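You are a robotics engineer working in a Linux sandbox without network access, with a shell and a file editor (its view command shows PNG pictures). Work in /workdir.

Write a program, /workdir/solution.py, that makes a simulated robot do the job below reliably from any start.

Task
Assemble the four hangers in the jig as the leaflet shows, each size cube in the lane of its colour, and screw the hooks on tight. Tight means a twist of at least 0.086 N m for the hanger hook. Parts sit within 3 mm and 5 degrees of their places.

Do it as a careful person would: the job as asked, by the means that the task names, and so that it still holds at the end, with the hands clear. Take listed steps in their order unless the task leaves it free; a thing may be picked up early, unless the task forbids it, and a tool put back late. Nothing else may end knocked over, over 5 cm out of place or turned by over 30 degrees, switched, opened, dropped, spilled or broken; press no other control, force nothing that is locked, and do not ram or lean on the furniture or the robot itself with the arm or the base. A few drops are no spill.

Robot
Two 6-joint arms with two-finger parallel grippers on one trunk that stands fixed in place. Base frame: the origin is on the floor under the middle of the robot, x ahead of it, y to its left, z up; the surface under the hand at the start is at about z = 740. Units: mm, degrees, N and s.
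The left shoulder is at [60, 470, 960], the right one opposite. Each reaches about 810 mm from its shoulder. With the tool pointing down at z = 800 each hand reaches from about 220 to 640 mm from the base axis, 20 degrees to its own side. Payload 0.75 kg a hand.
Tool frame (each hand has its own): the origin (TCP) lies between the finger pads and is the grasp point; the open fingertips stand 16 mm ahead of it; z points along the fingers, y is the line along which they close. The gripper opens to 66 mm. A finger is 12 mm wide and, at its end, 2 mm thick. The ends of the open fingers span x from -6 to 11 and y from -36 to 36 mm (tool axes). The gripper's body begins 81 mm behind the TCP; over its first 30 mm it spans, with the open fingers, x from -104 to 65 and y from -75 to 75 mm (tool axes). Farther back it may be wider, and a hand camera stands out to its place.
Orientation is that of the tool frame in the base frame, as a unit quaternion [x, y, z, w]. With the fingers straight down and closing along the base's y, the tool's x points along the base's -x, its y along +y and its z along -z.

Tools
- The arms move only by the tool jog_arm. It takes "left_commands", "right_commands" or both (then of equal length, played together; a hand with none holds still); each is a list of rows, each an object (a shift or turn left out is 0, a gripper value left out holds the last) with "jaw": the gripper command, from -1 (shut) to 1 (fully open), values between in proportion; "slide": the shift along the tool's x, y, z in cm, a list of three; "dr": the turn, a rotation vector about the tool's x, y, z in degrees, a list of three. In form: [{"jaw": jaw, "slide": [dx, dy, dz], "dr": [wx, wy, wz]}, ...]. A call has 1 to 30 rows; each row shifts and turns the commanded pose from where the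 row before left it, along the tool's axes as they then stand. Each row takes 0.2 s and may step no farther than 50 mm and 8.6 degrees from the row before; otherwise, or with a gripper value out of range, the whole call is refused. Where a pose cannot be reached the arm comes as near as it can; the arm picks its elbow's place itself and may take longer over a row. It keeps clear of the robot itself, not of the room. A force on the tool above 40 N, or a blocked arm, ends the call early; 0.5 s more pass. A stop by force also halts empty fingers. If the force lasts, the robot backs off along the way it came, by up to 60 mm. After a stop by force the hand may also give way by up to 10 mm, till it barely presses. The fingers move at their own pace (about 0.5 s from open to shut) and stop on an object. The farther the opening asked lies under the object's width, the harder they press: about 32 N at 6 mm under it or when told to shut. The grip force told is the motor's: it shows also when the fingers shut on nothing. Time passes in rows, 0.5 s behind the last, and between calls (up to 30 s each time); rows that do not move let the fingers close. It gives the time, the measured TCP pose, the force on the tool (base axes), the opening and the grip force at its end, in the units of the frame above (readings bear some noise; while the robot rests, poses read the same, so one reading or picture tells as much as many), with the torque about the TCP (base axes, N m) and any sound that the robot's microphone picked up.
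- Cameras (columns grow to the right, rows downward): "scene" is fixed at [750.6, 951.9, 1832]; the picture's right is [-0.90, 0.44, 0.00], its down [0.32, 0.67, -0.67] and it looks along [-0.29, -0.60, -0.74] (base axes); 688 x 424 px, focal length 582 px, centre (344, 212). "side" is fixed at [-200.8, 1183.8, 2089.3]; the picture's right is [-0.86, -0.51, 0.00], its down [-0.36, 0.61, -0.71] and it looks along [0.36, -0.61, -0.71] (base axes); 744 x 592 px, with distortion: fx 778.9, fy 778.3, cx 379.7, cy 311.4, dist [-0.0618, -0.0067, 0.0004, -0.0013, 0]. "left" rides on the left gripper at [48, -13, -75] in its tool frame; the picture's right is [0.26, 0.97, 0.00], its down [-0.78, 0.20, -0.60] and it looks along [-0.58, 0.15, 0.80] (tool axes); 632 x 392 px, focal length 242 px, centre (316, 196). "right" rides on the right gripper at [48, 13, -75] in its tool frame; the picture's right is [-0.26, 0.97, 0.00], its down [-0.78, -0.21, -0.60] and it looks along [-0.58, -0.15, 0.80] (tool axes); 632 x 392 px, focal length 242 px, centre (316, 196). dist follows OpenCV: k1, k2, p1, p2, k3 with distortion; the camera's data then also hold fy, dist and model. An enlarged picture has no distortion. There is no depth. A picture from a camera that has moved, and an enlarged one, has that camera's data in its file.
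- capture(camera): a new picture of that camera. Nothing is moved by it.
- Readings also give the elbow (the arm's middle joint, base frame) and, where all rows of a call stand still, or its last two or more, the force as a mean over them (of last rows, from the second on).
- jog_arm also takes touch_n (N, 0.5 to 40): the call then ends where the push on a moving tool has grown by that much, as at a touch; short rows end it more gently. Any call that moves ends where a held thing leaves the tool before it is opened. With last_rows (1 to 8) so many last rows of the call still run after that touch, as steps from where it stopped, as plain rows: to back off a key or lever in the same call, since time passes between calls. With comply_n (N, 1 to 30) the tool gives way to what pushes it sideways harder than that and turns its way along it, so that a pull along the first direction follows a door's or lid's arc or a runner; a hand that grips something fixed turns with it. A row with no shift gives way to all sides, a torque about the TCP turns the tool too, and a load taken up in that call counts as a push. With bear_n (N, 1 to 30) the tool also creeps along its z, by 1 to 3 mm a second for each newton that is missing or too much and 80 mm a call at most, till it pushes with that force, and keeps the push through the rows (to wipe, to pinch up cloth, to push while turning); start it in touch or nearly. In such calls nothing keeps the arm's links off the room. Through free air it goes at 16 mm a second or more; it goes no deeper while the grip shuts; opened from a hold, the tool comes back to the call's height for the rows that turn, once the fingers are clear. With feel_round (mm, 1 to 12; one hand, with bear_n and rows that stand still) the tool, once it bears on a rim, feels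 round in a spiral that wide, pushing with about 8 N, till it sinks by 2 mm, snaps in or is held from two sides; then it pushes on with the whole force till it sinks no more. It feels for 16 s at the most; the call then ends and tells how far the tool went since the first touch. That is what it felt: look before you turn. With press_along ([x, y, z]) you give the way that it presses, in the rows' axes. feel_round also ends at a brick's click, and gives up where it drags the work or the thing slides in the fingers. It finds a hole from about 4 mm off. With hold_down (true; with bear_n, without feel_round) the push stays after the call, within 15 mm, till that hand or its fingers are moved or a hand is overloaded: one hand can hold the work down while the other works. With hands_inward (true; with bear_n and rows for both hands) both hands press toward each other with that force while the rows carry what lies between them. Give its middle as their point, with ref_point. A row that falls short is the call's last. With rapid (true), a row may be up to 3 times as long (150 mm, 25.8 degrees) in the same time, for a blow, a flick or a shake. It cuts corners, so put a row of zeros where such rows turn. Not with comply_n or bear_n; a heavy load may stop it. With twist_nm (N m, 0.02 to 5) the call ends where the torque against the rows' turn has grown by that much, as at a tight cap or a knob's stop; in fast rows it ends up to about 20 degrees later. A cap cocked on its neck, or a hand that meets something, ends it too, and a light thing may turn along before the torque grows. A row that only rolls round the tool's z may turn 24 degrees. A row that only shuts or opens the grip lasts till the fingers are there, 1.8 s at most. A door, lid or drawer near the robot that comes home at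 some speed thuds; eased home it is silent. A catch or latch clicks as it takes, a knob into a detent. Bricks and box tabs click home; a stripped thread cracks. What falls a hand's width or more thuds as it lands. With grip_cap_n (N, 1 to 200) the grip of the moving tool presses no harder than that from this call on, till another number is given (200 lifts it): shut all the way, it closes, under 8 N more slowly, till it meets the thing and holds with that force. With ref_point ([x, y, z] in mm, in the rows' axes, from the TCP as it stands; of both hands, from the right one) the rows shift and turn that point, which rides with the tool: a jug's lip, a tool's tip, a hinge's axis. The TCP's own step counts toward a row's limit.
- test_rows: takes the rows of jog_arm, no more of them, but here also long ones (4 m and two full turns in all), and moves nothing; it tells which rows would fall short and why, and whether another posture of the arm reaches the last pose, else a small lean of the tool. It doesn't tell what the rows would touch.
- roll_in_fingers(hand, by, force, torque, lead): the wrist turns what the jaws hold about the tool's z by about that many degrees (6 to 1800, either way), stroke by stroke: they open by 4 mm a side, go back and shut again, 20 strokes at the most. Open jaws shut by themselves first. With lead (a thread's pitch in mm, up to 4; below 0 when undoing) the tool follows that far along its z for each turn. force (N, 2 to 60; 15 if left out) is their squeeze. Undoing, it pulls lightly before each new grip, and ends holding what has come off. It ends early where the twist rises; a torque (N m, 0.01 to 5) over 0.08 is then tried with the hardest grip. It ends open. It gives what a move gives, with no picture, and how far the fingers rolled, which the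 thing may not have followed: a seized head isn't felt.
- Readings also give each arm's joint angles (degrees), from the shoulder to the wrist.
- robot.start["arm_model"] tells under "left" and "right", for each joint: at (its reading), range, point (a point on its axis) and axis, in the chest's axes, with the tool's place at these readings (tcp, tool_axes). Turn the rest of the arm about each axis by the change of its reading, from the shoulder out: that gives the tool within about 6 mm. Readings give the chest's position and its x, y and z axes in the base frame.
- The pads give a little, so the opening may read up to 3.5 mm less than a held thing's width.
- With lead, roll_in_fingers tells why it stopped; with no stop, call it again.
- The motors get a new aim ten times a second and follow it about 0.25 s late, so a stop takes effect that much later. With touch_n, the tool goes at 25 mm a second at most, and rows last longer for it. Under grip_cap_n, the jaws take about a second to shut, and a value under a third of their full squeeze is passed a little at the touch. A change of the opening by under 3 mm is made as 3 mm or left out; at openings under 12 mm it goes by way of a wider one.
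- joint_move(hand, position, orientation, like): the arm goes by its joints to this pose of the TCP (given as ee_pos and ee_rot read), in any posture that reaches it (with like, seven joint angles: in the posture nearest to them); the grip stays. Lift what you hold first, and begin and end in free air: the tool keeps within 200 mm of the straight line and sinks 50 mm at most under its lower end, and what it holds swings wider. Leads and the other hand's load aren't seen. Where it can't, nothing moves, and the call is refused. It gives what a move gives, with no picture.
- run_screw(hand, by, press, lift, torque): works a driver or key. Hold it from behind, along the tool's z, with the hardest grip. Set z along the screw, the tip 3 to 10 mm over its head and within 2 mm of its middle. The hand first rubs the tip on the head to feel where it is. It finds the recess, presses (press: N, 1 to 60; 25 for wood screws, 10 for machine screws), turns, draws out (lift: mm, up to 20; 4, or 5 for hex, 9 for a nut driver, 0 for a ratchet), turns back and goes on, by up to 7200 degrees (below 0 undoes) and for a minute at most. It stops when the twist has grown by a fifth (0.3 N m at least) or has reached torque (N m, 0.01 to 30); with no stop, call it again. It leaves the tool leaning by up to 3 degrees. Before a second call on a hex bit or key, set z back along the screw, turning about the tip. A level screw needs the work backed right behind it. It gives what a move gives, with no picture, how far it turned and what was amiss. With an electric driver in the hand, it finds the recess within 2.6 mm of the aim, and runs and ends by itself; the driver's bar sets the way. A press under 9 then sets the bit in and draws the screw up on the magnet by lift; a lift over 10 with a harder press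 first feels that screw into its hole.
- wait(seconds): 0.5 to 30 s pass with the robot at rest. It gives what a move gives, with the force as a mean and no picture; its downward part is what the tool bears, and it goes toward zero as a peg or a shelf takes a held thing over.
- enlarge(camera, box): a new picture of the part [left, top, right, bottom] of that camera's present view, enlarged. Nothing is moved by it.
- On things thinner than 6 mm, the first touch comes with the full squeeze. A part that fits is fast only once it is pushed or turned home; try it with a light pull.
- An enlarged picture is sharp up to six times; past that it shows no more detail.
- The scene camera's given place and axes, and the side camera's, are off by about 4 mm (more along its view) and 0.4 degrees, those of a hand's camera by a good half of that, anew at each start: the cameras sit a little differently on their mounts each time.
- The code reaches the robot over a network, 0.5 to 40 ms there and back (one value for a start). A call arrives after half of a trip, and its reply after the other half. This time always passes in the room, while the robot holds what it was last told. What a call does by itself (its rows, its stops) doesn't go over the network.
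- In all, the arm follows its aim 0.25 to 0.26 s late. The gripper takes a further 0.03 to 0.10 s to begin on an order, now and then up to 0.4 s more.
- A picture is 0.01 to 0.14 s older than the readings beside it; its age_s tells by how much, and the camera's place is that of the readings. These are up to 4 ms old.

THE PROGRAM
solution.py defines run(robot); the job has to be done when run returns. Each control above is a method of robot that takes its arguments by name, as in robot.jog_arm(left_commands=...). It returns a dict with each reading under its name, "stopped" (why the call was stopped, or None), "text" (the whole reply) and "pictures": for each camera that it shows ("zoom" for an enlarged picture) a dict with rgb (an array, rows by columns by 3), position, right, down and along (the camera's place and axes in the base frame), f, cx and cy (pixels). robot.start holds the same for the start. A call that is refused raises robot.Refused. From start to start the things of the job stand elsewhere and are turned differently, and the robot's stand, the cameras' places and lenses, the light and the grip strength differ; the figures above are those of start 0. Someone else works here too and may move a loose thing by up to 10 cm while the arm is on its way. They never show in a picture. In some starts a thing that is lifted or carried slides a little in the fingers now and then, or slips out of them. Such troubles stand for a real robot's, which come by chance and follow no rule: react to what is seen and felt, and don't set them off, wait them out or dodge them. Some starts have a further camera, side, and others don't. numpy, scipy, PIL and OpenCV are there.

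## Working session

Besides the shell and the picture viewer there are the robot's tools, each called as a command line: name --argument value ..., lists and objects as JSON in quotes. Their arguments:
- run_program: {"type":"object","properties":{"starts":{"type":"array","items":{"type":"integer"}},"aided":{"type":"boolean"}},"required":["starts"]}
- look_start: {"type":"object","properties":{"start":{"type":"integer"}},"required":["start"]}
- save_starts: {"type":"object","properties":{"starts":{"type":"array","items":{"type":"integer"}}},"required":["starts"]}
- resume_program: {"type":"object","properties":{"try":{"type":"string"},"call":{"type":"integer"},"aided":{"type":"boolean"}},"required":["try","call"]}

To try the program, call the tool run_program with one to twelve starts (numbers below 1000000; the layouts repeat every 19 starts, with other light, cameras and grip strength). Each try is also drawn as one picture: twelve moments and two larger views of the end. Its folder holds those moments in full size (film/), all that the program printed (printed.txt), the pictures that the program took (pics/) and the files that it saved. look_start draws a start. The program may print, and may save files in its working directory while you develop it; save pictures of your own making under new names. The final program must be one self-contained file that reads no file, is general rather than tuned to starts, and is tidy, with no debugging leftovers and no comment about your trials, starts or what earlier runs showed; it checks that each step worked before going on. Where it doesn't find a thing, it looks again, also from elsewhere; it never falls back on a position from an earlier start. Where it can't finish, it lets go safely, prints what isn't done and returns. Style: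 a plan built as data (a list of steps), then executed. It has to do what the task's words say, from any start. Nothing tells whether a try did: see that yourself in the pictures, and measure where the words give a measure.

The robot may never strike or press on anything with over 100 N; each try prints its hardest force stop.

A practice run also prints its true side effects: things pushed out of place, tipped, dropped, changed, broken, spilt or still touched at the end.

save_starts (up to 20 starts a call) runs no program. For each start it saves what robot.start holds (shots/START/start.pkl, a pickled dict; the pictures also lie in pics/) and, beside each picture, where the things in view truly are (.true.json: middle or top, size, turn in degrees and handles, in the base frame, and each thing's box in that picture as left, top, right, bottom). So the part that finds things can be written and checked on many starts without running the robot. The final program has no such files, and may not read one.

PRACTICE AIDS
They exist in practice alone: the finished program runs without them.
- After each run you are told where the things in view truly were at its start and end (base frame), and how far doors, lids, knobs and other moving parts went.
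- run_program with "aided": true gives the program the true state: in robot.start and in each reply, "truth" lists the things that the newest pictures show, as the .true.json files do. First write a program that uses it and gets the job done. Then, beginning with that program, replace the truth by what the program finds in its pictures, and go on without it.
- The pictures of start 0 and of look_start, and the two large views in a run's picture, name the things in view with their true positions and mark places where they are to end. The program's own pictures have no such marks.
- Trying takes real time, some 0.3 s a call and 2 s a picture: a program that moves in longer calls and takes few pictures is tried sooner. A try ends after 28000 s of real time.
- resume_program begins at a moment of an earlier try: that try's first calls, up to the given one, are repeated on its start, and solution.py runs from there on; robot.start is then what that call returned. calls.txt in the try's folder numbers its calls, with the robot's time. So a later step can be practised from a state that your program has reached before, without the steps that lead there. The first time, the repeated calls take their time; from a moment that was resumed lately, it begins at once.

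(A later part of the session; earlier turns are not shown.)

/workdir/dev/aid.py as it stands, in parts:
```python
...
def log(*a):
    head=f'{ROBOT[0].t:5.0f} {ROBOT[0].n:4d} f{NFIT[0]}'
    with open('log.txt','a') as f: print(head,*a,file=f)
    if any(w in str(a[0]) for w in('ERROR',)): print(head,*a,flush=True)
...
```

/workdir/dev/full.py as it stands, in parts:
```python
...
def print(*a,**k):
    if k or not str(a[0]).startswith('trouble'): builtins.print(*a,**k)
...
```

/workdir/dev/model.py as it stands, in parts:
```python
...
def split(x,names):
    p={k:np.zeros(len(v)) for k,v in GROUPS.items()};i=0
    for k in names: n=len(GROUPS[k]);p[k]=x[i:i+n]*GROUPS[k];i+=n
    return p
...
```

```bash
cd /workdir; ls runs/060_start1000 | head -20; grep -n "THREAD\|PITCH" src/*.py | head; grep -l "tighten" runs/*/log.txt | tail -30; grep -n -B2 -A14 "def spin" src/20_arm.py; grep -n -A6 "def twist" src/20_arm.py; cat dev/aid.py | head -60
```

```text
calls.txt
film
film.png
pics
printed.txt
solution.py
src/15_shapes.py:12:LOOP_TOP, THREAD, PITCH = 73.0, 4.5, 0.8        # of a hook: the middle of its topmost wire, how far it screws down
src/70_hands.py:152:                return shifted(goal, touches[-1] * (1, 1, 0) + hook * (rim + THREAD) * UP)
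src/70_hands.py:331:        return min(self.turns[lane] * PITCH, THREAD)
src/70_hands.py:418:            if tight and self.sunk(lane) < 0.85 * THREAD:
src/80_job.py:70:        goals = [raised(T, THREAD * (part.kind == 'hook')) for T in self.goals(part.kind, colour)]
src/80_job.py:85:            part.pose = raised(part.pose, THREAD * (part.kind == 'hook'))
runs/054_start405/log.txt
runs/054_start406/log.txt
runs/054_start407/log.txt
runs/054_start408/log.txt
runs/054_start409/log.txt
runs/055_start410/log.txt
runs/055_start411/log.txt
runs/055_start412/log.txt
runs/055_start413/log.txt
runs/055_start414/log.txt
runs/055_start415/log.txt
runs/055_start416/log.txt
runs/055_start417/log.txt
runs/055_start418/log.txt
runs/055_start420/log.txt
runs/056_start421/log.txt
runs/056_start422/log.txt
runs/056_start423/log.txt
runs/056_start424/log.txt
runs/056_start425/log.txt
runs/056_start426/log.txt
runs/056_start427/log.txt
runs/056_start428/log.txt
runs/056_start429/log.txt
runs/056_start430/log.txt
runs/056_start431/log.txt
runs/056_start432/log.txt
runs/061_start1000/log.txt
runs/064_start1000/log.txt
runs/065_start1000/log.txt
165-        self.glide(self.tcp)
166-
167:    def spin(self, angles, **options):
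168-        """Rolls the last joint alone, by one angle a row. Tells whether it got there without a stop."""
169-        reply = self.robot.jog_arm(**{self.side + '_commands': [{'dr': [0, 0, a / RAD]} for a in angles]}, **options)
170-        self.note(reply)
171-        self.aim[5] += self.sense * sum(angles)
172-        if reply['stopped']:
173-            self.aim = self.q - self.slack(self.q)[0]
174-        return not reply['stopped']
175-
176-    @property
177-    def twist(self):
178-        """The torque against a roll that does up a screw."""
179-        return -self.moment @ self.tcp[:3, 2]
180-
181-    def jaws(self, opening, **options):
177:    def twist(self):
178-        """The torque against a roll that does up a screw."""
179-        return -self.moment @ self.tcp[:3, 2]
180-
181-    def jaws(self, opening, **options):
182-        self.play([{'jaw': float(np.clip(opening / 33 - 1, -1, 1))}], **options)
183-

ROBOT=[None];NFIT=[0]
def log(*a):
    head=f'{ROBOT[0].t:5.0f} {ROBOT[0].n:4d} f{NFIT[0]}'
    with open('log.txt','a') as f: print(head,*a,file=f)
    if any(w in str(a[0]) for w in('ERROR',)): print(head,*a,flush=True)
def scene(robot,P,k=6,cam='scene'):
    c=robot.start['pictures'].get(cam)
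    if c is None: return
    X=np.array(P)-c['position'];u=c['cx']+c['f']*(X@c['right'])/(X@c['along']);w=c['cy']+c['f']*(X@c['down'])/(X@c['along'])
    H,W=c['rgb'].shape[:2]
    try: robot.enlarge(camera=cam,box=[u-W/2/k,w-H/2/k,u+W/2/k,w+H/2/k])
    except Exception as e: pass
_track=track
def track(sights,pieces,spread,tries=48):
    f=_track(sights,pieces,spread,tries);NFIT[0]+=1
    def png(v):
        if not hasattr(v,'file'): v.file=f'v{NFIT[0]}_{id(v)%100000}.png';cv2.imwrite('fit_'+v.file,v.rgb.astype(np.uint8),[cv2.IMWRITE_PNG_COMPRESSION,1])
        return v.file
    P=lambda ps:[(p.corners,p.radius,p.paint) for p in ps]
    rec=dict(n=NFIT[0],who=sys._getframe(1).f_code.co_name,pieces=P(pieces),spread=spread,nudge=f.nudge,share=f.share,call=ROBOT[0].n,
        sights=[dict(file=png(s.view),f=s.view.f,c=s.view.centre+.5,cam=s.view.pose,fingers=(s.view.fingers.pose,P(s.view.fingers.pieces)),pose=s.pose.copy(),label=type(s)!=Sight,
                     screens=[(t.kind,t.pose.copy(),None if t.pieces is SHAPES.get(t.kind) else P(t.pieces)) for t in s.screens]) for s in sights])
    with open('fits.pkl','ab') as o: pickle.dump(rec,o)
    return f
_play=Arm.play
def _logged(s,rows,**o):
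    t=ROBOT[0].t
    try: _play(s,rows,**o)
    finally:
        with open('moves.txt','a') as f: print(f'{ROBOT[0].n:4d} {s.side[0]} {sys._getframe(2).f_code.co_name[:7]:7s} n{len(rows):2d} dt{ROBOT[0].t-t:4.1f} q',(s.q/RAD).round(1),'miss',((s.q-s.wish)/RAD).round(2),'mm',(s.tcp[:3,3]-s.tool(s.wish)[:3,3]).round(1),'F',s.force,file=f)
Arm.play=_logged
_lookd=look
def look(arm,target=None,span=None):
    v=_lookd(arm,target,span)
    if sys._getframe(1).f_code.co_name=='scout':
        with open('scouts.pkl','ab') as o: pickle.dump(dict(call=ROBOT[0].n,rgb=v.rgb.astype(np.uint8),f=v.f,c=v.centre+.5,pose=v.pose,tcp=arm.tcp,opening=arm.opening),o)
    return v
def truths(): return ROBOT[0].capture(camera='scene').get('truth') or []
def true_skew(colour):
    J=truths();c=[t for t in J if t['name'].startswith(colour)];j=[t for t in J if 'jig' in t['name']]
    return round((c[0]['yaw']-j[0]['yaw']+45)%90-45) if c and j else None
_skew=Eyes.skew
def _skew2(s,cube):
    a=_skew(s,cube);log('SKEW',cube.colour,round(a/RAD,1),'true',true_skew(cube.colour));return a
Eyes.skew=_skew2
def verdict(job):
    J=truths();j=[t for t in J if 'jig' in t['name']]
    if not j: return
    B=job.cell.jig.pose;T=flat_pose(j[0]['centre'],yaw_of(B)+wrap((j[0]['yaw']+90)*RAD-yaw_of(B),math.pi));out=[]
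    for colour,x in LANES.items():
        row=[]
        for kind,z in (('bar',813),('yoke',807),('cube',844),('hook',889)):
            c=[(apply(inv(T),t['centre'])[:2]-(x,0),t) for t in J if kind in t['name'] and (kind!='cube' or colour in t['name'])]
            d,t=min(c,key=lambda p:np.linalg.norm(p[0])) if c else (np.array([99,99]),None)
            if np.linalg.norm(d)>20: row.append(kind+' NONE');continue
            yaw=(t['yaw']-j[0]['yaw']+45)%90-45
            row.append(f"{kind[0]} {np.linalg.norm(d):.0f},{t['centre'][2]-z:.0f}"+(f",y{yaw:.0f}" if kind=='cube' else '')+(f",t{t['tilt']}" if t['tilt'] else ''))
        out.append(colour[0].upper()+': '+' '.join(row))
    log('VERDICT',' | '.join(out))
```

```bash
cd /workdir; grep -n -A30 "def fit_hook\|def tighten\|def put_hook" src/80_job.py | head -90; grep -n "def " src/80_job.py src/20_arm.py src/60_plan.py
```

```text
112:    def tighten(self, colour):
113-        """Screws the hook of that lane on tight, with the cube square under it. A hook that has come off is set on again."""
114-        arm, hanger, lead = self.cell.right, self.cell.hangers[colour], 0.0
115-        self.fit('hook', colour)
116-        for tries_left in reversed(range(4)):
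117-            if not self.hands.screw(arm, hanger['hook'], colour):
118-                if self.hands.turns[colour] < 1:
119-                    self.hands.turns[colour] = 0.0
120-                    self.eyes.lose(hanger.pop('hook'))
121-                raise Trouble('the hook is not to be seen on its stud')
122-            skew = self.eyes.skew(hanger['cube'])
123-            if abs(skew) < (3 if tries_left > 1 else 4) * RAD:
124-                return
125-            if tries_left:
126-                lead = np.clip(lead / 2 - 0.4 * skew, -4 * RAD, 4 * RAD) if abs(skew) < 12 * RAD else 0.0
127-                self.hands.slacken(arm, hanger['hook'], colour)
128-                self.hands.square(hanger['cube'], lead)
129-        raise Trouble('the cube does not stay square')
130-
131-    def free_hands(self):
132-        for arm, release in product(self.cell.arms, (self.hands.put_back, self.hands.put_back, self.hands.put_down)):
133-            if arm.load:
134-                try:
135-                    release(arm)
136-                except Trouble as trouble:
137-                    print(f'trouble at letting go: {trouble}')
138-                    log('TROUBLE freeing', trouble)
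139-
140-    def recover(self):
141-        """After trouble, sets down what is still held and makes sure of the jig."""
142-        self.free_hands()
src/80_job.py:10:    def __init__(self, robot):
src/80_job.py:16:    def place(self, kind, colour):
src/80_job.py:19:    def goals(self, kind, colour):
src/80_job.py:22:    def far_first(self, arm):
src/80_job.py:25:    def loose(self, kind, colour):
src/80_job.py:28:    def bring_jig_in_reach(self):
src/80_job.py:41:    def stops(self, part, colour):
src/80_job.py:50:    def choose(self, kind, colour):
src/80_job.py:68:    def seat(self, part, colour):
src/80_job.py:75:    def carry(self, leg, part, hanger):
src/80_job.py:91:    def fit(self, kind, colour):
src/80_job.py:112:    def tighten(self, colour):
src/80_job.py:131:    def free_hands(self):
src/80_job.py:140:    def recover(self):
src/80_job.py:146:    def park(self):
src/80_job.py:164:def preparation(job):
src/80_job.py:170:def assembly(job):
src/80_job.py:181:def attempt(job, step, recover=True):
src/80_job.py:197:def execute(job, steps):
src/80_job.py:209:def run(robot):
src/20_arm.py:12:    def __init__(self, robot, side):
src/20_arm.py:41:    def links(self, q):
src/20_arm.py:50:    def tool(self, q, errors=None):
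src/20_arm.py:55:    def tcp(self):
src/20_arm.py:59:    def lens(self):
src/20_arm.py:63:    def joints(self, T, limits=None):
src/20_arm.py:79:    def posture(self, T):
src/20_arm.py:85:    def bearing(self, point):
src/20_arm.py:88:    def slack(self, q):
src/20_arm.py:94:    def note(self, reply):
src/20_arm.py:100:        def misfit(q):
src/20_arm.py:109:    def rows(self, path):
src/20_arm.py:123:    def play(self, rows, **options):
src/20_arm.py:137:    def follow(self, path, learn=0.0, rest=0):
src/20_arm.py:143:    def travel(self, path):
src/20_arm.py:147:    def straight(self, start, goal, step=10.0):
src/20_arm.py:151:    def glide(self, goal, step=10.0, learn=0.0, rest=0):
src/20_arm.py:154:    def settle(self, goal, within=0.6, point=(0, 0, 0)):
src/20_arm.py:162:    def poise(self, goal):
src/20_arm.py:167:    def spin(self, angles, **options):
src/20_arm.py:177:    def twist(self):
src/20_arm.py:181:    def jaws(self, opening, **options):
src/20_arm.py:184:    def lifted(self, q, rise):
src/20_arm.py:191:    def strain(self, q):
src/20_arm.py:196:    def points(self, T, opening=None):
src/20_arm.py:203:    def forearm(self, q):
src/20_arm.py:208:    def bulk(self, q):
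src/20_arm.py:212:    def fingers(self, T):
src/20_arm.py:215:    def body(self):
src/20_arm.py:220:    def carried(self):
src/20_arm.py:223:    def reset_aim(self):
src/60_plan.py:14:def astride(point, R, depth):
src/60_plan.py:19:def backed(T, distance):
src/60_plan.py:70:def pinches(part):
src/60_plan.py:74:    def round_about(axis):
src/60_plan.py:91:def rough_grips(part, room):
src/60_plan.py:111:def reach_cost(arm, T, *near):
src/60_plan.py:123:def squeeze_cost(room, T, opening, hover, least=1.5):
src/60_plan.py:135:def grip_cost(arm, grip, poses, rise, hover, room=None, like=None):
src/60_plan.py:155:def clashes(holds):
src/60_plan.py:177:def first_leg(cell, part, goals, failed, stops=()):
src/60_plan.py:185:    def at_start(arm, grip):
src/60_plan.py:196:    def station(poses, end):
src/60_plan.py:217:def resting_places(cell, part):
src/60_plan.py:232:    def free(R, spots):
src/60_plan.py:244:def meeting_places():
src/60_plan.py:250:def loop_top(hook):
src/60_plan.py:254:def fork_pose(top, heading, tilt, depth, roll):
src/60_plan.py:260:def fork_stance(arm, top, depth=SHALLOW, room=None):
src/60_plan.py:276:def side_pinch(arms, cube, room):
src/60_plan.py:278:    def cost(arm, T):
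src/60_plan.py:291:def far_lane_cost(arm, jig):
src/60_plan.py:295:    def least(kind, height, count, rise):
```

```bash
cd /workdir; for f in runs/05[456]_*/log.txt; do echo -n "$(basename $(dirname $f)): "; grep -E "  fork |   turns" $f | cut -c15- | awk '/fork/{t=$4;h=$3} /turns/{printf "[h%s t%s %s %s] ",h,t,$2,$4}'; echo; done; grep -E "fork|turns|tighten|hook seen|stroke" runs/056_start421/log.txt | cut -c1-150 | head -70
```

```text
054_start400: [h0.19 t45 turns twist] [h0.29 t49 turns twist] [h0.27 t55 turns twist] 
054_start401: [h0.31 t51 turns twist] [h0.1 t47 turns twist] [h0.03 t42 turns twist] 
054_start402: [h0.31 t41 turns twist] [h0.01 t56 turns twist] 
054_start403: [h0.4 t41 turns twist] [h0.4 t41 turns twist] [h0.4 t41 turns twist] [h0.16 t46 turns twist] [h0.27 t50 turns twist] [h0.2 t56 turns twist] 
054_start404: [h0.1 t60 turns twist] [h0.03 t56 turns twist] [h0.0 t51 turns twist] [h0.0 t44 turns twist] 
054_start405: [h0.6 t42 turns twist] [h0.58 t42 turns twist] [h0.34 t46 turns twist] [h0.25 t52 turns twist] [h0.12 t57 turns twist] [h0.18 t57 turns twist] [h0.17 t57 turns twist] 
054_start406: [h0.1 t40 turns twist] [h0.23 t45 turns twist] [h0.01 t51 turns twist] [h0.02 t57 turns twist] 
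054_start407: [h0.17 t45 turns twist] [h0.42 t49 turns twist] [h0.28 t55 turns twist] [h0.28 t61 turns twist] 
054_start408: [h0.06 t40 turns twist] [h0.27 t44 turns twist] [h0.3 t49 turns twist] [h0.43 t49 turns twist] [h0.34 t55 turns twist] 
054_start409: [h0.31 t42 turns twist] [h0.14 t46 turns twist] [h0.19 t51 turns twist] [h0.06 t57 turns twist] 
055_start410: [h0.35 t41 turns twist] [h0.34 t41 turns twist] [h0.06 t50 turns twist] [h0.06 t50 turns twist] 
055_start411: [h0.32 t47 turns twist] [h0.3 t52 turns twist] [h0.15 t57 turns twist] 
055_start412: [h0.31 t35 turns twist] [h0.33 t40 turns twist] [h0.17 t44 turns twist] 
055_start413: [h0.1 t39 turns twist] [h0.2 t43 turns twist] [h0.02 t48 turns twist] 
055_start414: [h0.4 t42 turns twist] [h0.16 t46 turns twist] [h0.15 t50 turns twist] 
055_start415: [h0.16 t34 turns twist] [h0.03 t38 turns twist] [h0.21 t43 turns twist] 
055_start416: [h0.16 t46 turns twist] [h0.13 t51 turns twist] [h0.24 t56 turns twist] 
055_start417: [h0.82 t42 turns twist] [h0.79 t42 turns twist] [h0.75 t42 turns twist] [h0.36 t47 turns twist] [h0.35 t52 turns twist] 
055_start418: [h0.27 t41 turns twist] [h0.1 t45 turns twist] [h0.22 t50 turns twist] 
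055_start420: [h0.31 t51 turns twist] [h0.31 t51 turns twist] [h0.11 t47 turns twist] [h0.03 t42 turns twist] 
056_start421: [h0.31 t41 turns twist] [h0.14 t45 turns twist] [h0.38 t50 turns twist] [h0.19 t56 turns twist] 
056_start422: [h0.4 t41 turns twist] [h0.2 t46 turns twist] [h0.06 t50 turns twist] 
056_start423: [h0.1 t60 turns twist] [h0.03 t55 turns twist] [h0.0 t50 turns twist] [h0.0 t44 turns twist] [h0.0 t44 turns twist] 
056_start424: [h0.57 t42 turns twist] [h0.58 t42 turns twist] [h0.55 t42 turns twist] [h0.51 t46 turns twist] [h0.43 t52 turns twist] [h0.37 t57 turns twist] 
056_start425: [h0.1 t40 turns twist] [h0.11 t45 turns twist] [h0.18 t51 turns twist] [h0.1 t57 turns twist] 
056_start426: [h0.19 t45 turns twist] [h0.33 t50 turns twist] [h0.27 t55 turns twist] 
056_start427: [h0.06 t40 turns twist] [h0.25 t44 turns twist] [h0.07 t49 turns twist] [h0.25 t55 turns twist] 
056_start428: [h0.31 t42 turns twist] [h0.21 t46 turns twist] [h0.13 t51 turns twist] [h0.13 t57 turns twist] 
056_start429: [h0.35 t41 turns twist] [h0.16 t45 turns twist] [h0.19 t50 turns twist] 
056_start430: [h0.32 t47 turns twist] [h0.33 t52 turns twist] [h0.12 t57 turns twist] 
056_start431: [h0.31 t35 turns twist] [h0.34 t39 turns twist] [h0.08 t44 turns twist] [h0.06 t50 turns twist] 
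056_start432: [h0.1 t39 turns twist] [h0.12 t43 turns twist] [h0.15 t48 turns twist] 
 1184  734 f413    fork 0.31 41 35 14
 1184  736 f432    hook seen [-0.72  2.33  0.35] 0 0.76 492
 1298  800 f432    stroke 12 False 64 0.15 4.3 [ 0.1 -1.   2.7]
 1299  801 f432      tighten 72 0.04 5.9
 1300  802 f432      tighten 78 0.13 6.8
 1302  803 f432      tighten 85 0.13 7.8
 1303  804 f432      tighten 91 0.26 8.7
 1304  805 f432      tighten 97 0.36 9.6
 1304  805 f432    turns 6.22 twist 0.36
 1388  863 f479    fork 0.14 45 20 -46
 1388  865 f498    hook seen [-1.02  1.44 -0.46] 0 0.73 429
 1494  930 f498    stroke 12 False 7 0.07 5.3 [-0.2  0.3 -0.1]
 1496  931 f498      tighten 13 0.05 5.9
 1497  932 f498      tighten 20 0.09 6.5
 1498  933 f498      tighten 26 0.21 7.8
 1500  934 f498      tighten 33 0.22 9.0
 1501  935 f498      tighten 39 0.33 9.0
 1501  935 f498    turns 6.23 twist 0.33
 1580  990 f531    fork 0.38 50 15 -40
 1580  992 f550    hook seen [-0.47  1.39 -0.4 ] 1 0.71 408
 1684 1054 f550    stroke 12 False 12 0.17 3.7 [-1.6 -0.9  0.1]
 1686 1055 f550      tighten 18 0.27 4.3
 1687 1056 f550      tighten 25 0.33 4.7
 1687 1056 f550    turns 6.17 twist 0.33
 1752 1107 f583    fork 0.19 56 10 57
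 1752 1109 f602    hook seen [-0.3   1.29 -1.04] 1 0.71 438
 1854 1169 f602    stroke 12 False 91 0.17 3.4 [0.4 0.7 2.8]
 1855 1170 f602      tighten 98 0.02 5.6
 1856 1171 f602      tighten 105 0.14 6.8
 1857 1172 f602      tighten 111 0.27 5.3
 1858 1173 f602      tighten 118 0.3 5.3
 1858 1173 f602    turns 6.16 twist 0.3
```

```bash
cd /workdir; sed -n 16,21p src/80_job.py; sed -n 66,111p src/80_job.py; sed -n 160,216p src/80_job.py; sed -n 1,20p src/15_shapes.py; grep -n -A16 "def hook_" src/15_shapes.py; grep -n "SHALLOW\|TIP =" src/*.py | head -5; sed -n 135,166p src/20_arm.py
```

```text
    def place(self, kind, colour):
        return self.cell.jig.pose @ pose(p=(LANES[colour], 0, self.HEIGHTS[kind]))

    def goals(self, kind, colour):
        return [self.place(kind, colour) @ A for A in (spins(24) if kind == 'hook' else HANDLING[kind].alike)]

        raise Trouble(f'no grip takes the {kind} to its place')

    def seat(self, part, colour):
        """If the part sits in its place in that lane, its ideal pose there; else None."""
        goals = [raised(T, THREAD * (part.kind == 'hook')) for T in self.goals(part.kind, colour)]
        goal = min(goals, key=lambda T: gap(T, part.pose)[1])
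        distance, angle = gap(goal, part.pose)
        return goal if distance < 6 and angle < HANDLING[part.kind].skew * RAD else None

    def carry(self, leg, part, hanger):
        """Does one leg, and looks whether the part has stayed where it was left."""
        self.hands.take(leg, part)
        if leg.end == 'air':
            return self.hands.hold_out(leg.arm, leg.goal)
        if leg.end == 'ground':
            self.hands.set_down(leg.arm, leg.goal)
            there = self.eyes.measure(leg.arm, part, (1.5, 1.5, 1.5, 1.5, 1.5, 2 if leg.grip.fine else 8))
        else:
            self.hands.mount(leg.arm, leg.goal, hanger)
            part.pose = raised(part.pose, THREAD * (part.kind == 'hook'))
            there = self.eyes.stays(leg.arm, part, hanger)
        if not there:
            log('   NOT THERE')
            self.eyes.lose(part)

    def fit(self, kind, colour):
        """Brings a part of that kind to its place on the hanger in the lane of that colour."""
        cell, hanger = self.cell, self.cell.hangers[colour]
        for legs_left in reversed(range(9)):
            for part in self.loose(kind, colour):
                if (seat := self.seat(part, colour)) is not None:
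                    part.pose, part.astray, hanger[kind] = seat, False, part
            if kind in hanger:
                return
            if not legs_left:
                raise Hopeless(f'the {kind} does not get to its place')
            if not self.loose(kind, colour):
                if not self.eyes.seek(kind, colour, cell.jig.place):
                    raise Hopeless(f'no loose {kind} is to be seen')
                continue
            leg, part = self.choose(kind, colour)
            log(f'{kind} {colour}: {leg.arm.side} from {leg.start[:3, 3]} to {leg.goal[:3, 3]} {leg.end} tilt', round(math.acos(-(leg.start @ leg.grip.pose)[2, 2]) / RAD), round(math.acos(-(leg.goal @ leg.grip.pose)[2, 2]) / RAD), 'cost', round(leg.cost, 2), '' if leg.grip.fine else f'ROUGH {apply(leg.grip.pose, TIP)} {leg.grip.width}')
            self.failed.append(leg)
            self.carry(leg, part, hanger)
            self.failed.remove(leg)

    act: Callable
    lane: str = ''      # the colour of the hanger that it works on; without one, all later steps depend on it


def preparation(job):
    return [Step('find the jig and calibrate the arms on it', job.cell.calibrate),
            Step('find the parts', job.eyes.survey),
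            Step('bring the jig within reach', job.bring_jig_in_reach)]


def assembly(job):
    """The steps of the leaflet: all bars, all yokes, all size cubes, then the hooks. Each arm works towards itself."""
    steps = []
    for kind, arm in (('bar', job.cell.left), ('yoke', job.cell.right), ('cube', job.cell.left), ('hook', job.cell.right)):
        for colour in job.far_first(arm):
            steps.append(Step(f'fit the {kind} in the {colour} lane', partial(job.fit, kind, colour), colour))
            if kind == 'hook':
                steps.append(Step(f'screw the hook tight in the {colour} lane', partial(job.tighten, colour), colour))
    return steps


def attempt(job, step, recover=True):
    """Tries a step till it works, and tells whether it did. Whatever went wrong, the hands are freed before the next try."""
    for count in range(ATTEMPTS):
        try:
            if count and recover:
                job.recover()
            step.act()
            return True
        except Exception as trouble:
            print(f'trouble at "{step.what}": {trouble}')
            log('TROUBLE', trouble); trouble_hook(job, trouble, count)
            if isinstance(trouble, Hopeless):
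                break
    return False


def execute(job, steps):
    """Does the steps in order, but for those that depend on one that failed. Gives the steps that are not done."""
    undone = []
    for step in steps:
        if any(failed.lane in ('', step.lane) for failed in undone):
            undone.append(step)
        elif not attempt(job, step):
            undone.append(step)
            attempt(job, Step('let go', job.free_hands), recover=False)
    return undone


def run(robot):
    job = Job(robot)
    undone = [step.what for step in execute(job, preparation(job))]
    undone += ['assemble the hangers'] if undone else [step.what for step in execute(job, assembly(job))]
    ending = Step('clear the hands away', job.park)
    if not attempt(job, ending, recover=False):
        undone.append(ending.what)
    print('\n'.join(f'not done: {what}' for what in undone) or 'done: four hangers assembled, hooks tight')


# ---------------------------------------------------------------- shapes

COLOURS = ('red', 'yellow', 'green', 'blue')
LANES = dict(zip(COLOURS, (-105.0, -35.0, 35.0, 105.0)))    # across the jig; its y runs along the lanes
SIZES = dict(zip(COLOURS, ('2Y', '4Y', '6Y', '8Y')))
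LABELS = np.array([[-119.85, -58.75, 0], [-49.75, -59.0, 0], [20.4, -58.25, 0], [90.5, -58.15, 0]])
TABLE_Z, TRAY_Z, FLOOR_Z = 740.0, 752.0, 766.2
BLOCK_TOP = 24.0        # this and the next heights are above the jig's floor
BAR_TOP, YOKE_TOP, CUBE_TOP, STUD_TOP = 12.0, 70.0, 86.0, 94.0
LOOP_TOP, THREAD, PITCH = 73.0, 4.5, 0.8        # of a hook: the middle of its topmost wire, how far it screws down


@dataclass
class Piece:
    """A convex piece of a thing: the hull of its corners, padded by a radius."""
    corners: np.ndarray
    radius: float = 0.0
    paint: str = ''
61:def hook_pieces():
62-    return ([Piece(np.r_[ring(6.5, 0), ring(6.5, 14.8)], 0, 'chrome'), Piece(np.r_[ring(6.5, 14.8), ring(3, 18)], 0, 'cone')]
63-            + [rod(a, b, 1.83) for a, b in zip(HOOK_WIRE, HOOK_WIRE[1:])])
64-
65-
66-def bench_pieces():
67-    """The table, the tray with its racks, the leaflet and the bin, from the middle of the bars' rack."""
68-    racks = [box((-102, 102), (y + 103 * side, y + 135 * side), (TRAY_Z, TRAY_Z + 14))
69-             for y in (0, -606) for side in (-1, 1)]
70-    leaflet = [box((118 + 0.5 * rise, 330), (-590, -125), (TABLE_Z, TABLE_Z + rise + 27)) for rise in range(0, 270, 27)]
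71-    return [box((-212, 103), (-744, 138), (TABLE_Z - 20, TRAY_Z)), box((-258, 700), (-950, 600), (0, TABLE_Z)),
72-            box((-10, 400), (-950, -768), (TABLE_Z, 812)), box((-258, 700), (-1000, -945), (0, 1500))] + racks + leaflet
73-
74-
75-def jig_pieces():
76-    gaps = [-124.5] + [x + d for x in LANES.values() for d in (-7.5, 7.5)] + [124.5]
77-    ends = [box(x, y, (0, BLOCK_TOP)) for side in (-1, 1)
src/60_plan.py:5:TIP = np.array([2.5, 0.0, 16.0])        # the middle of the fingertips, in the tool frame
src/60_plan.py:8:SHALLOW, DEEP = 11.0, 15.0              # how far the fingers reach over a hook's loop to spin it, and to pull it tight
src/60_plan.py:260:def fork_stance(arm, top, depth=SHALLOW, room=None):
src/70_hands.py:412:            if not (forked := self.fork(arm, hook, -115 * RAD, SHALLOW if brisk else DEEP)):
                raise Trouble(f'the {self.side} arm was stopped: {fault}')

    def follow(self, path, learn=0.0, rest=0):
        """Moves along the path. In free air, a share of the miss is learnt for the next move."""
        self.wish = self.q.copy()
        self.play(self.rows(path) + [{}] * rest)
        self.drift += learn * (self.q - self.wish)

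    def travel(self, path):
        self.drift[:] = 0
        self.follow(path, rest=2)

    def straight(self, start, goal, step=10.0):
        length, angle = gap(start, goal)
        return [self.posture(between(start, goal, share)) for share in eased(max(length / step, angle / (5 * RAD)))]

    def glide(self, goal, step=10.0, learn=0.0, rest=0):
        self.follow(self.straight(self.tcp, goal, step), learn, rest)

    def settle(self, goal, within=0.6, point=(0, 0, 0)):
        """Homes in on the goal, in free air, till a point of the tool frame is that near its place sideways."""
        for _ in range(4):
            self.glide(goal, learn=0.3)
            miss = apply(self.tcp, point) - apply(goal, point)
            if np.linalg.norm(miss[:2]) < within and abs(miss[2]) < 2 * within:
                break

    def poise(self, goal):
        """Homes in on the goal, and takes the strain off the joints, so that the fingertips stay there when they are shaken."""
        self.settle(goal, 1.0, TIP)
        self.glide(self.tcp)
```

```bash
cd /workdir; python3 - <<'E'
import glob,re,numpy as np
rows=[]
for f in sorted(glob.glob('runs/05[456]_*/log.txt')):
    cur=None;seen={}
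    for l in open(f):
        w=l.split()[3:]
        if not w: continue
        if w[0]=='fork': cur=dict(h=int(w[2]),t=int(w[3]),r=int(w[4]),f=f[5:17],st=None,seq=[])
        elif w[0]=='stroke' and cur: cur['st']=w[1]; cur['q']=int(w[3])
        elif w[0]=='tighten' and cur: cur['seq'].append((int(w[1]),float(w[2]),float(w[3])))
        elif w[0]=='turns' and cur: cur['turns']=float(w[1]);cur['tw']=float(w[3]);rows.append(cur);cur=None
for r in sorted(rows,key=lambda r:r['t']):
    if r['st'] and int(r['st'])>8: print(r['f'],'h',r['h'],'t',r['t'],'turns',r['turns'],' '.join(f'{a}:{b}/{c}' for a,b,c in r['seq']))
E
sed -n 52,60p src/15_shapes.py
```

```text
054_start404 h 51 t 0 turns 6.22 8:0.07/6.0 14:0.2/7.2 21:0.23/8.4 27:0.24/8.6 34:0.34/8.9
054_start404 h 44 t 0 turns 6.2 3:0.13/7.2 10:0.16/7.4 17:0.22/8.6 23:0.31/8.6
054_start406 h 57 t 0 turns 6.2 22:0.04/5.5 29:0.12/5.5 36:0.09/6.7 41:0.34/6.7
056_start423 h 50 t 0 turns 6.21 6:0.16/7.0 12:0.21/7.8 19:0.26/8.1 26:0.27/8.1 33:0.31/8.5
056_start423 h 44 t 0 turns 6.15 6:0.32/4.8
054_start402 h 56 t 5 turns 6.2 10:0.11/5.9 17:0.16/6.2 23:0.22/7.5 30:0.32/8.1
054_start406 h 51 t 5 turns 6.16 -1:0.09/6.5 5:0.32/4.9
054_start409 h 57 t 5 turns 6.21 98:0.01/4.6 105:0.04/5.5 112:0.05/6.1 118:0.19/7.5 124:0.2/8.1 131:0.27/8.2 138:0.36/8.7
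055_start413 h 48 t 5 turns 6.16 5:-0.01/5.4 12:0.04/4.8 17:0.28/4.8
054_start400 h 55 t 10 turns 6.17 10:0.04/4.8 16:0.04/5.8 23:0.24/6.5 29:0.33/6.5
054_start401 h 42 t 10 turns 6.19 -4:0.01/4.2 3:0.02/5.9 10:0.13/7.5 16:0.2/7.9 23:0.28/8.6
054_start403 h 56 t 10 turns 6.19 6:-0.04/4.8 13:0.04/5.8 19:0.25/6.2 25:0.27/6.2 32:0.3/6.6
054_start404 h 56 t 10 turns 6.22 12:0.15/7.2 19:0.19/7.7 26:0.23/8.2 33:0.27/8.6 39:0.31/9.1
054_start407 h 55 t 10 turns 6.18 17:0.04/5.4 23:0.09/6.4 29:0.31/6.8
054_start407 h 61 t 10 turns 6.18 23:0.0/4.8 30:0.07/6.0 36:0.3/6.4
054_start409 h 51 t 10 turns 6.16 0:-0.04/5.2 7:0.02/5.2 13:0.08/6.3 20:0.28/6.1
055_start412 h 44 t 10 turns 6.21 84:0.03/4.8 90:0.07/5.8 97:0.16/6.8 103:0.26/8.0 110:0.35/8.2
055_start415 h 38 t 10 turns 6.17 1:0.05/5.1 7:-0.03/5.4 12:0.33/5.1
055_start416 h 56 t 10 turns 6.2 1:0.03/5.1 8:0.05/6.2 14:0.23/7.0 20:0.31/7.0
055_start418 h 50 t 10 turns 6.15 7:0.24/4.2 13:0.3/4.2
055_start420 h 42 t 10 turns 6.19 8:0.2/7.4 15:0.24/7.8 21:0.28/8.1
056_start421 h 56 t 10 turns 6.16 98:0.02/5.6 105:0.14/6.8 111:0.27/5.3 118:0.3/5.3
056_start423 h 55 t 10 turns 6.19 11:0.04/5.5 18:0.04/5.5 24:0.13/6.7 30:0.32/6.7
056_start425 h 45 t 10 turns 6.2 3:0.03/5.0 10:0.08/6.2 17:0.12/6.2 23:0.23/7.4 29:0.33/7.8
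056_start425 h 51 t 10 turns 6.2 1:0.05/5.6 7:0.1/6.2 14:0.26/7.4 20:0.31/7.8
056_start425 h 57 t 10 turns 6.16 57:0.04/5.6 62:0.28/5.3
056_start426 h 55 t 10 turns 6.21 15:0.03/5.4 21:0.1/6.6 28:0.13/6.6 34:0.25/7.8 41:0.33/8.5
056_start427 h 49 t 10 turns 6.19 1:-0.02/4.3 7:0.02/5.0 14:0.11/6.2 20:0.35/5.9
056_start427 h 55 t 10 turns 6.16 2:-0.0/5.3 9:0.0/5.6 15:0.33/4.7
056_start428 h 51 t 10 turns 6.18 15:0.02/6.1 21:0.24/6.7 27:0.33/6.6
056_start428 h 57 t 10 turns 6.2 99:0.02/5.4 106:0.19/5.3 111:0.19/5.4 120:0.1/6.7 126:0.16/8.0 132:0.29/8.6
056_start431 h 44 t 10 turns 6.16 85:0.02/5.8 91:0.3/4.8
056_start432 h 43 t 10 turns 6.17 2:-0.01/5.5 9:0.0/5.5 15:0.02/4.9 21:0.32/5.2
056_start432 h 48 t 10 turns 6.19 17:0.17/7.0 24:0.25/7.5 31:0.32/7.5
054_start400 h 49 t 15 turns 6.19 19:0.04/6.1 25:0.26/6.5 31:0.34/6.5
054_start403 h 50 t 15 turns 6.19 3:-0.0/5.2 10:0.07/6.4 16:0.25/6.6 22:0.26/6.6 29:0.33/6.8
054_start406 h 45 t 15 turns 6.16 -6:0.01/5.5 -1:0.34/4.0
054_start407 h 49 t 15 turns 6.19 15:0.03/5.6 22:0.09/6.6 28:0.29/6.8
054_start408 h 40 t 15 turns 6.19 -9:0.03/5.5 -2:0.13/6.5 4:0.19/7.8 11:0.29/8.8
054_start408 h 44 t 15 turns 6.2 -7:0.03/5.5 0:0.06/6.2 6:0.13/7.5 13:0.26/8.8 19:0.29/9.2
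054_start408 h 49 t 15 turns 6.18 -6:0.03/5.5 0:0.21/5.0 6:0.26/5.2 15:0.05/6.8
054_start408 h 55 t 15 turns 6.19 6:0.03/5.0 14:0.08/6.2 20:0.12/7.5 26:0.27/9.0
055_start410 h 50 t 15 turns 6.24 74:-0.02/5.3 80:0.03/4.9 87:0.04/5.9 94:0.08/5.9 -64:0.14/6.5 -59:0.31/7.4
055_start411 h 57 t 15 turns 6.21 4:-0.01/4.7 11:0.12/5.7 18:0.12/7.0 25:0.13/6.5 31:0.18/7.5 38:0.25/8.1 44:0.32/8.3
055_start413 h 43 t 15 turns 6.16 -14:0.0/5.1 -8:0.21/4.8 -2:0.33/5.1
055_start414 h 50 t 15 turns 6.21 8:0.04/5.5 15:0.05/6.2 22:0.2/7.5 28:0.23/8.6 35:0.27/8.8
055_start415 h 43 t 15 turns 6.17 91:0.06/5.1 98:-0.01/6.1 104:0.32/4.8
055_start416 h 51 t 15 turns 6.21 20:0.18/8.1 27:0.21/9.5 33:0.3/9.7
056_start421 h 50 t 15 turns 6.17 18:0.27/4.3 25:0.33/4.7
056_start422 h 50 t 15 turns 6.23 -4:0.04/4.9 2:0.06/5.7 10:0.02/5.5 16:0.06/5.2 38:0.18/6.8 44:0.31/7.8
056_start426 h 50 t 15 turns 6.19 9:0.02/4.6 16:0.06/5.4 23:0.09/6.6 28:0.32/6.7
056_start427 h 40 t 15 turns 6.19 -7:0.05/5.6 0:0.0/5.6 6:0.11/6.5 10:0.36/5.3
056_start427 h 44 t 15 turns 6.14 -18:0.04/4.7 -11:0.03/5.3 -4:0.28/4.7
056_start429 h 50 t 15 turns 6.22 56:0.22/4.9 63:0.25/5.3 71:0.12/7.0 78:0.21/8.3 84:0.33/9.2
056_start430 h 57 t 15 turns 6.18 23:0.03/5.5 30:0.12/6.6 35:0.33/6.2
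054_start401 h 47 t 20 turns 6.2 13:0.06/5.7 19:0.25/6.6 25:0.25/6.6 32:0.39/6.6
054_start404 h 60 t 20 turns 6.21 5:-0.02/4.6 12:0.07/5.5 18:0.13/6.7 24:0.19/8.2 31:0.2/8.2 38:0.34/8.6
054_start405 h 57 t 20 turns 6.17 4:0.02/5.0 10:0.08/6.0 16:0.26/5.5 23:0.32/5.5
054_start406 h 40 t 20 turns 6.21 6:0.05/5.3 13:0.15/6.7 19:0.1/6.8 25:0.32/8.2
054_start409 h 46 t 20 turns 6.22 10:-0.0/5.0 17:0.04/5.5 23:0.26/6.1 30:0.13/6.8 37:0.27/8.2
055_start412 h 40 t 20 turns 6.18 7:0.04/5.5 13:0.11/6.5 19:0.33/5.2
055_start413 h 39 t 20 turns 6.19 0:0.04/5.4 7:0.09/6.5 14:0.19/7.5 20:0.28/8.5
055_start418 h 45 t 20 turns 6.2 8:-0.03/5.2 15:0.08/6.3 20:0.23/7.3 27:0.33/8.0
055_start420 h 47 t 20 turns 6.19 0:-0.01/4.7 7:0.05/5.6 13:0.06/6.5 19:0.2/7.8 26:0.29/8.1
056_start421 h 45 t 20 turns 6.23 13:0.05/5.9 20:0.09/6.5 26:0.21/7.8 33:0.22/9.0 39:0.33/9.0
056_start423 h 60 t 20 turns 6.18 16:0.17/6.7 23:0.19/7.4 30:0.29/7.8
056_start424 h 57 t 20 turns 6.2 0:-0.01/5.3 8:0.0/5.6 14:0.1/6.4 21:0.18/7.6 27:0.29/8.7
056_start425 h 40 t 20 turns 6.18 6:0.05/5.6 12:0.27/5.3
056_start431 h 39 t 20 turns 6.23 41:0.02/5.1 49:0.0/5.8 56:0.05/5.4 62:0.1/6.5 79:0.26/7.8 85:0.37/8.8
056_start432 h 39 t 20 turns 6.16 -5:0.06/5.2 2:0.01/5.5 9:0.29/4.9
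054_start400 h 45 t 25 turns 6.17 24:0.22/4.8 29:0.31/5.1
054_start403 h 46 t 25 turns 6.22 7:0.08/7.0 13:0.21/8.4 20:0.25/8.6 27:0.26/9.2 34:0.32/9.6
054_start405 h 52 t 25 turns 6.16 4:0.02/5.8 10:0.22/5.0 15:0.29/5.0
054_start407 h 45 t 25 turns 6.23 24:0.05/5.2 30:0.1/6.2 37:0.19/7.0 44:0.26/8.4 50:0.32/8.6
055_start411 h 52 t 25 turns 6.2 19:0.23/7.3 26:0.23/8.1 33:0.31/8.3
055_start414 h 46 t 25 turns 6.18 0:0.02/5.2 6:0.04/6.0 12:0.25/6.5 18:0.32/6.5
055_start415 h 34 t 25 turns 6.22 72:-0.0/6.1 79:0.01/6.1 86:0.07/5.4 93:0.03/5.4 -63:0.38/4.8
055_start416 h 46 t 25 turns 6.17 1:-0.01/5.1 8:0.08/6.8 13:0.27/6.5
055_start417 h 52 t 25 turns 6.22 27:0.11/7.7 33:0.27/8.6 40:0.24/9.1 47:0.3/9.6
056_start422 h 46 t 25 turns 6.2 77:-0.02/4.9 84:0.07/5.7 90:0.13/6.5 97:0.26/7.5 103:0.33/8.3
056_start424 h 52 t 25 turns 6.2 10:0.0/5.3 17:0.1/6.4 25:0.0/5.0 30:0.13/6.2 37:0.27/6.4 43:0.39/6.4
056_start426 h 45 t 25 turns 6.17 8:0.03/4.6 14:0.08/5.6 21:0.18/6.7 26:0.31/5.3
056_start428 h 46 t 25 turns 6.2 14:0.05/4.7 20:0.05/6.0 26:0.33/6.2
056_start429 h 45 t 25 turns 6.2 -1:0.03/5.1 5:0.09/6.2 12:0.23/6.6 18:0.24/6.8 25:0.3/6.9
056_start430 h 52 t 25 turns 6.18 1:-0.0/4.7 8:0.04/5.1 15:0.11/5.9 19:0.21/4.7 25:0.31/5.1
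055_start418 h 41 t 30 turns 6.18 75:0.03/5.5 82:0.04/6.3 89:0.19/7.1 95:0.28/8.4
054_start401 h 51 t 35 turns 6.19 75:0.04/5.9 82:0.05/7.0 88:0.21/8.6 95:0.29/9.7
054_start402 h 41 t 35 turns 6.21 65:0.06/5.5 71:0.06/6.4 78:0.12/6.4 84:0.23/7.5 91:0.29/8.3
054_start405 h 46 t 35 turns 6.15 75:0.16/4.8 81:0.2/4.8 87:0.34/5.0
054_start409 h 42 t 35 turns 6.22 69:0.14/4.5 76:0.05/6.3 82:0.26/6.8 89:0.23/7.8 95:0.3/9.4
055_start410 h 41 t 35 turns 6.25 40:0.01/5.5 47:-0.02/4.4 53:0.02/6.1 60:-0.0/5.5 68:0.44/5.1
055_start411 h 47 t 35 turns 6.23 20:0.0/4.7 26:0.07/5.7 34:0.03/6.0 40:0.16/7.0 46:0.24/8.1 53:0.33/8.3
055_start412 h 35 t 35 turns 6.21 40:0.07/5.2 47:0.09/6.2 53:0.28/6.0
055_start417 h 47 t 35 turns 6.24 40:0.15/7.9 46:0.19/8.9 54:0.27/9.6 61:0.3/10.1
055_start420 h 51 t 35 turns 6.2 63:0.02/5.3 70:0.18/5.0 77:0.07/6.2 84:0.17/7.4 90:0.22/8.1 97:0.3/9.0
056_start421 h 41 t 35 turns 6.22 72:0.04/5.9 78:0.13/6.8 85:0.13/7.8 91:0.26/8.7 97:0.36/9.6
056_start424 h 46 t 35 turns 6.19 23:0.02/4.2 30:0.05/4.5 37:0.08/4.8 44:0.04/5.0 43:0.03/6.2 48:0.27/6.2
056_start428 h 42 t 35 turns 6.16 63:0.04/5.3 70:0.1/6.4 75:0.3/6.6
056_start429 h 41 t 35 turns 6.23 63:0.14/4.8 70:0.04/6.5 77:0.13/7.5 83:0.24/9.0 90:0.23/8.5 97:0.33/9.4
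056_start430 h 47 t 35 turns 6.22 28:0.03/5.1 36:-0.0/5.5 42:0.0/5.1 47:0.29/4.7
056_start431 h 35 t 35 turns 6.21 35:0.02/5.4 41:0.13/6.8 48:0.21/7.5 54:0.28/7.8
054_start403 h 41 t 40 turns 6.25 64:0.19/8.0 70:0.27/9.0 77:0.21/9.2 86:-0.01/5.6
055_start414 h 42 t 40 turns 6.24 41:0.02/5.5 48:0.03/6.0 54:0.14/7.0 61:0.19/7.8 67:0.24/8.6 74:0.23/8.1 81:0.32/8.8
056_start422 h 41 t 40 turns 6.22 48:0.07/5.7 55:0.11/6.5 62:0.13/6.5 68:0.25/7.3 74:0.32/8.1
054_start405 h 42 t 45 turns 6.18 49:0.15/4.0 55:0.28/4.5
055_start417 h 42 t 45 turns 6.27 26:0.03/4.8 33:-0.02/4.8 40:-0.01/4.8 47:-0.0/4.8 72:0.11/7.2 79:0.21/8.6 86:0.23/9.6 94:0.1/4.8 100:0.13/4.8 107:0.04/5.3
056_start424 h 42 t 45 turns 6.28 50:-0.01/5.3 56:0.17/4.8 62:0.26/5.0 70:0.12/6.4 76:0.23/7.6 83:0.24/8.7 91:0.1/3.9
def yoke_pieces():
    return [Piece(np.array([[x, side * s[0], z] for x in (-7, 7) for s in pair for z in s[1:]]), 0, 'wood')
            for side in (-1, 1) for pair in zip(YOKE, YOKE[1:])] + [Piece(ring(3.2, 58), 0, 'hole')]


def cube_pieces(colour=''):
    return [box((-8, 8), (-8, 8), (-8, 8), 1.45, colour), Piece(ring(3.2, 8), 0, 'hole'), Piece(ring(3.2, -8)[::-1], 0, 'hole')]
```

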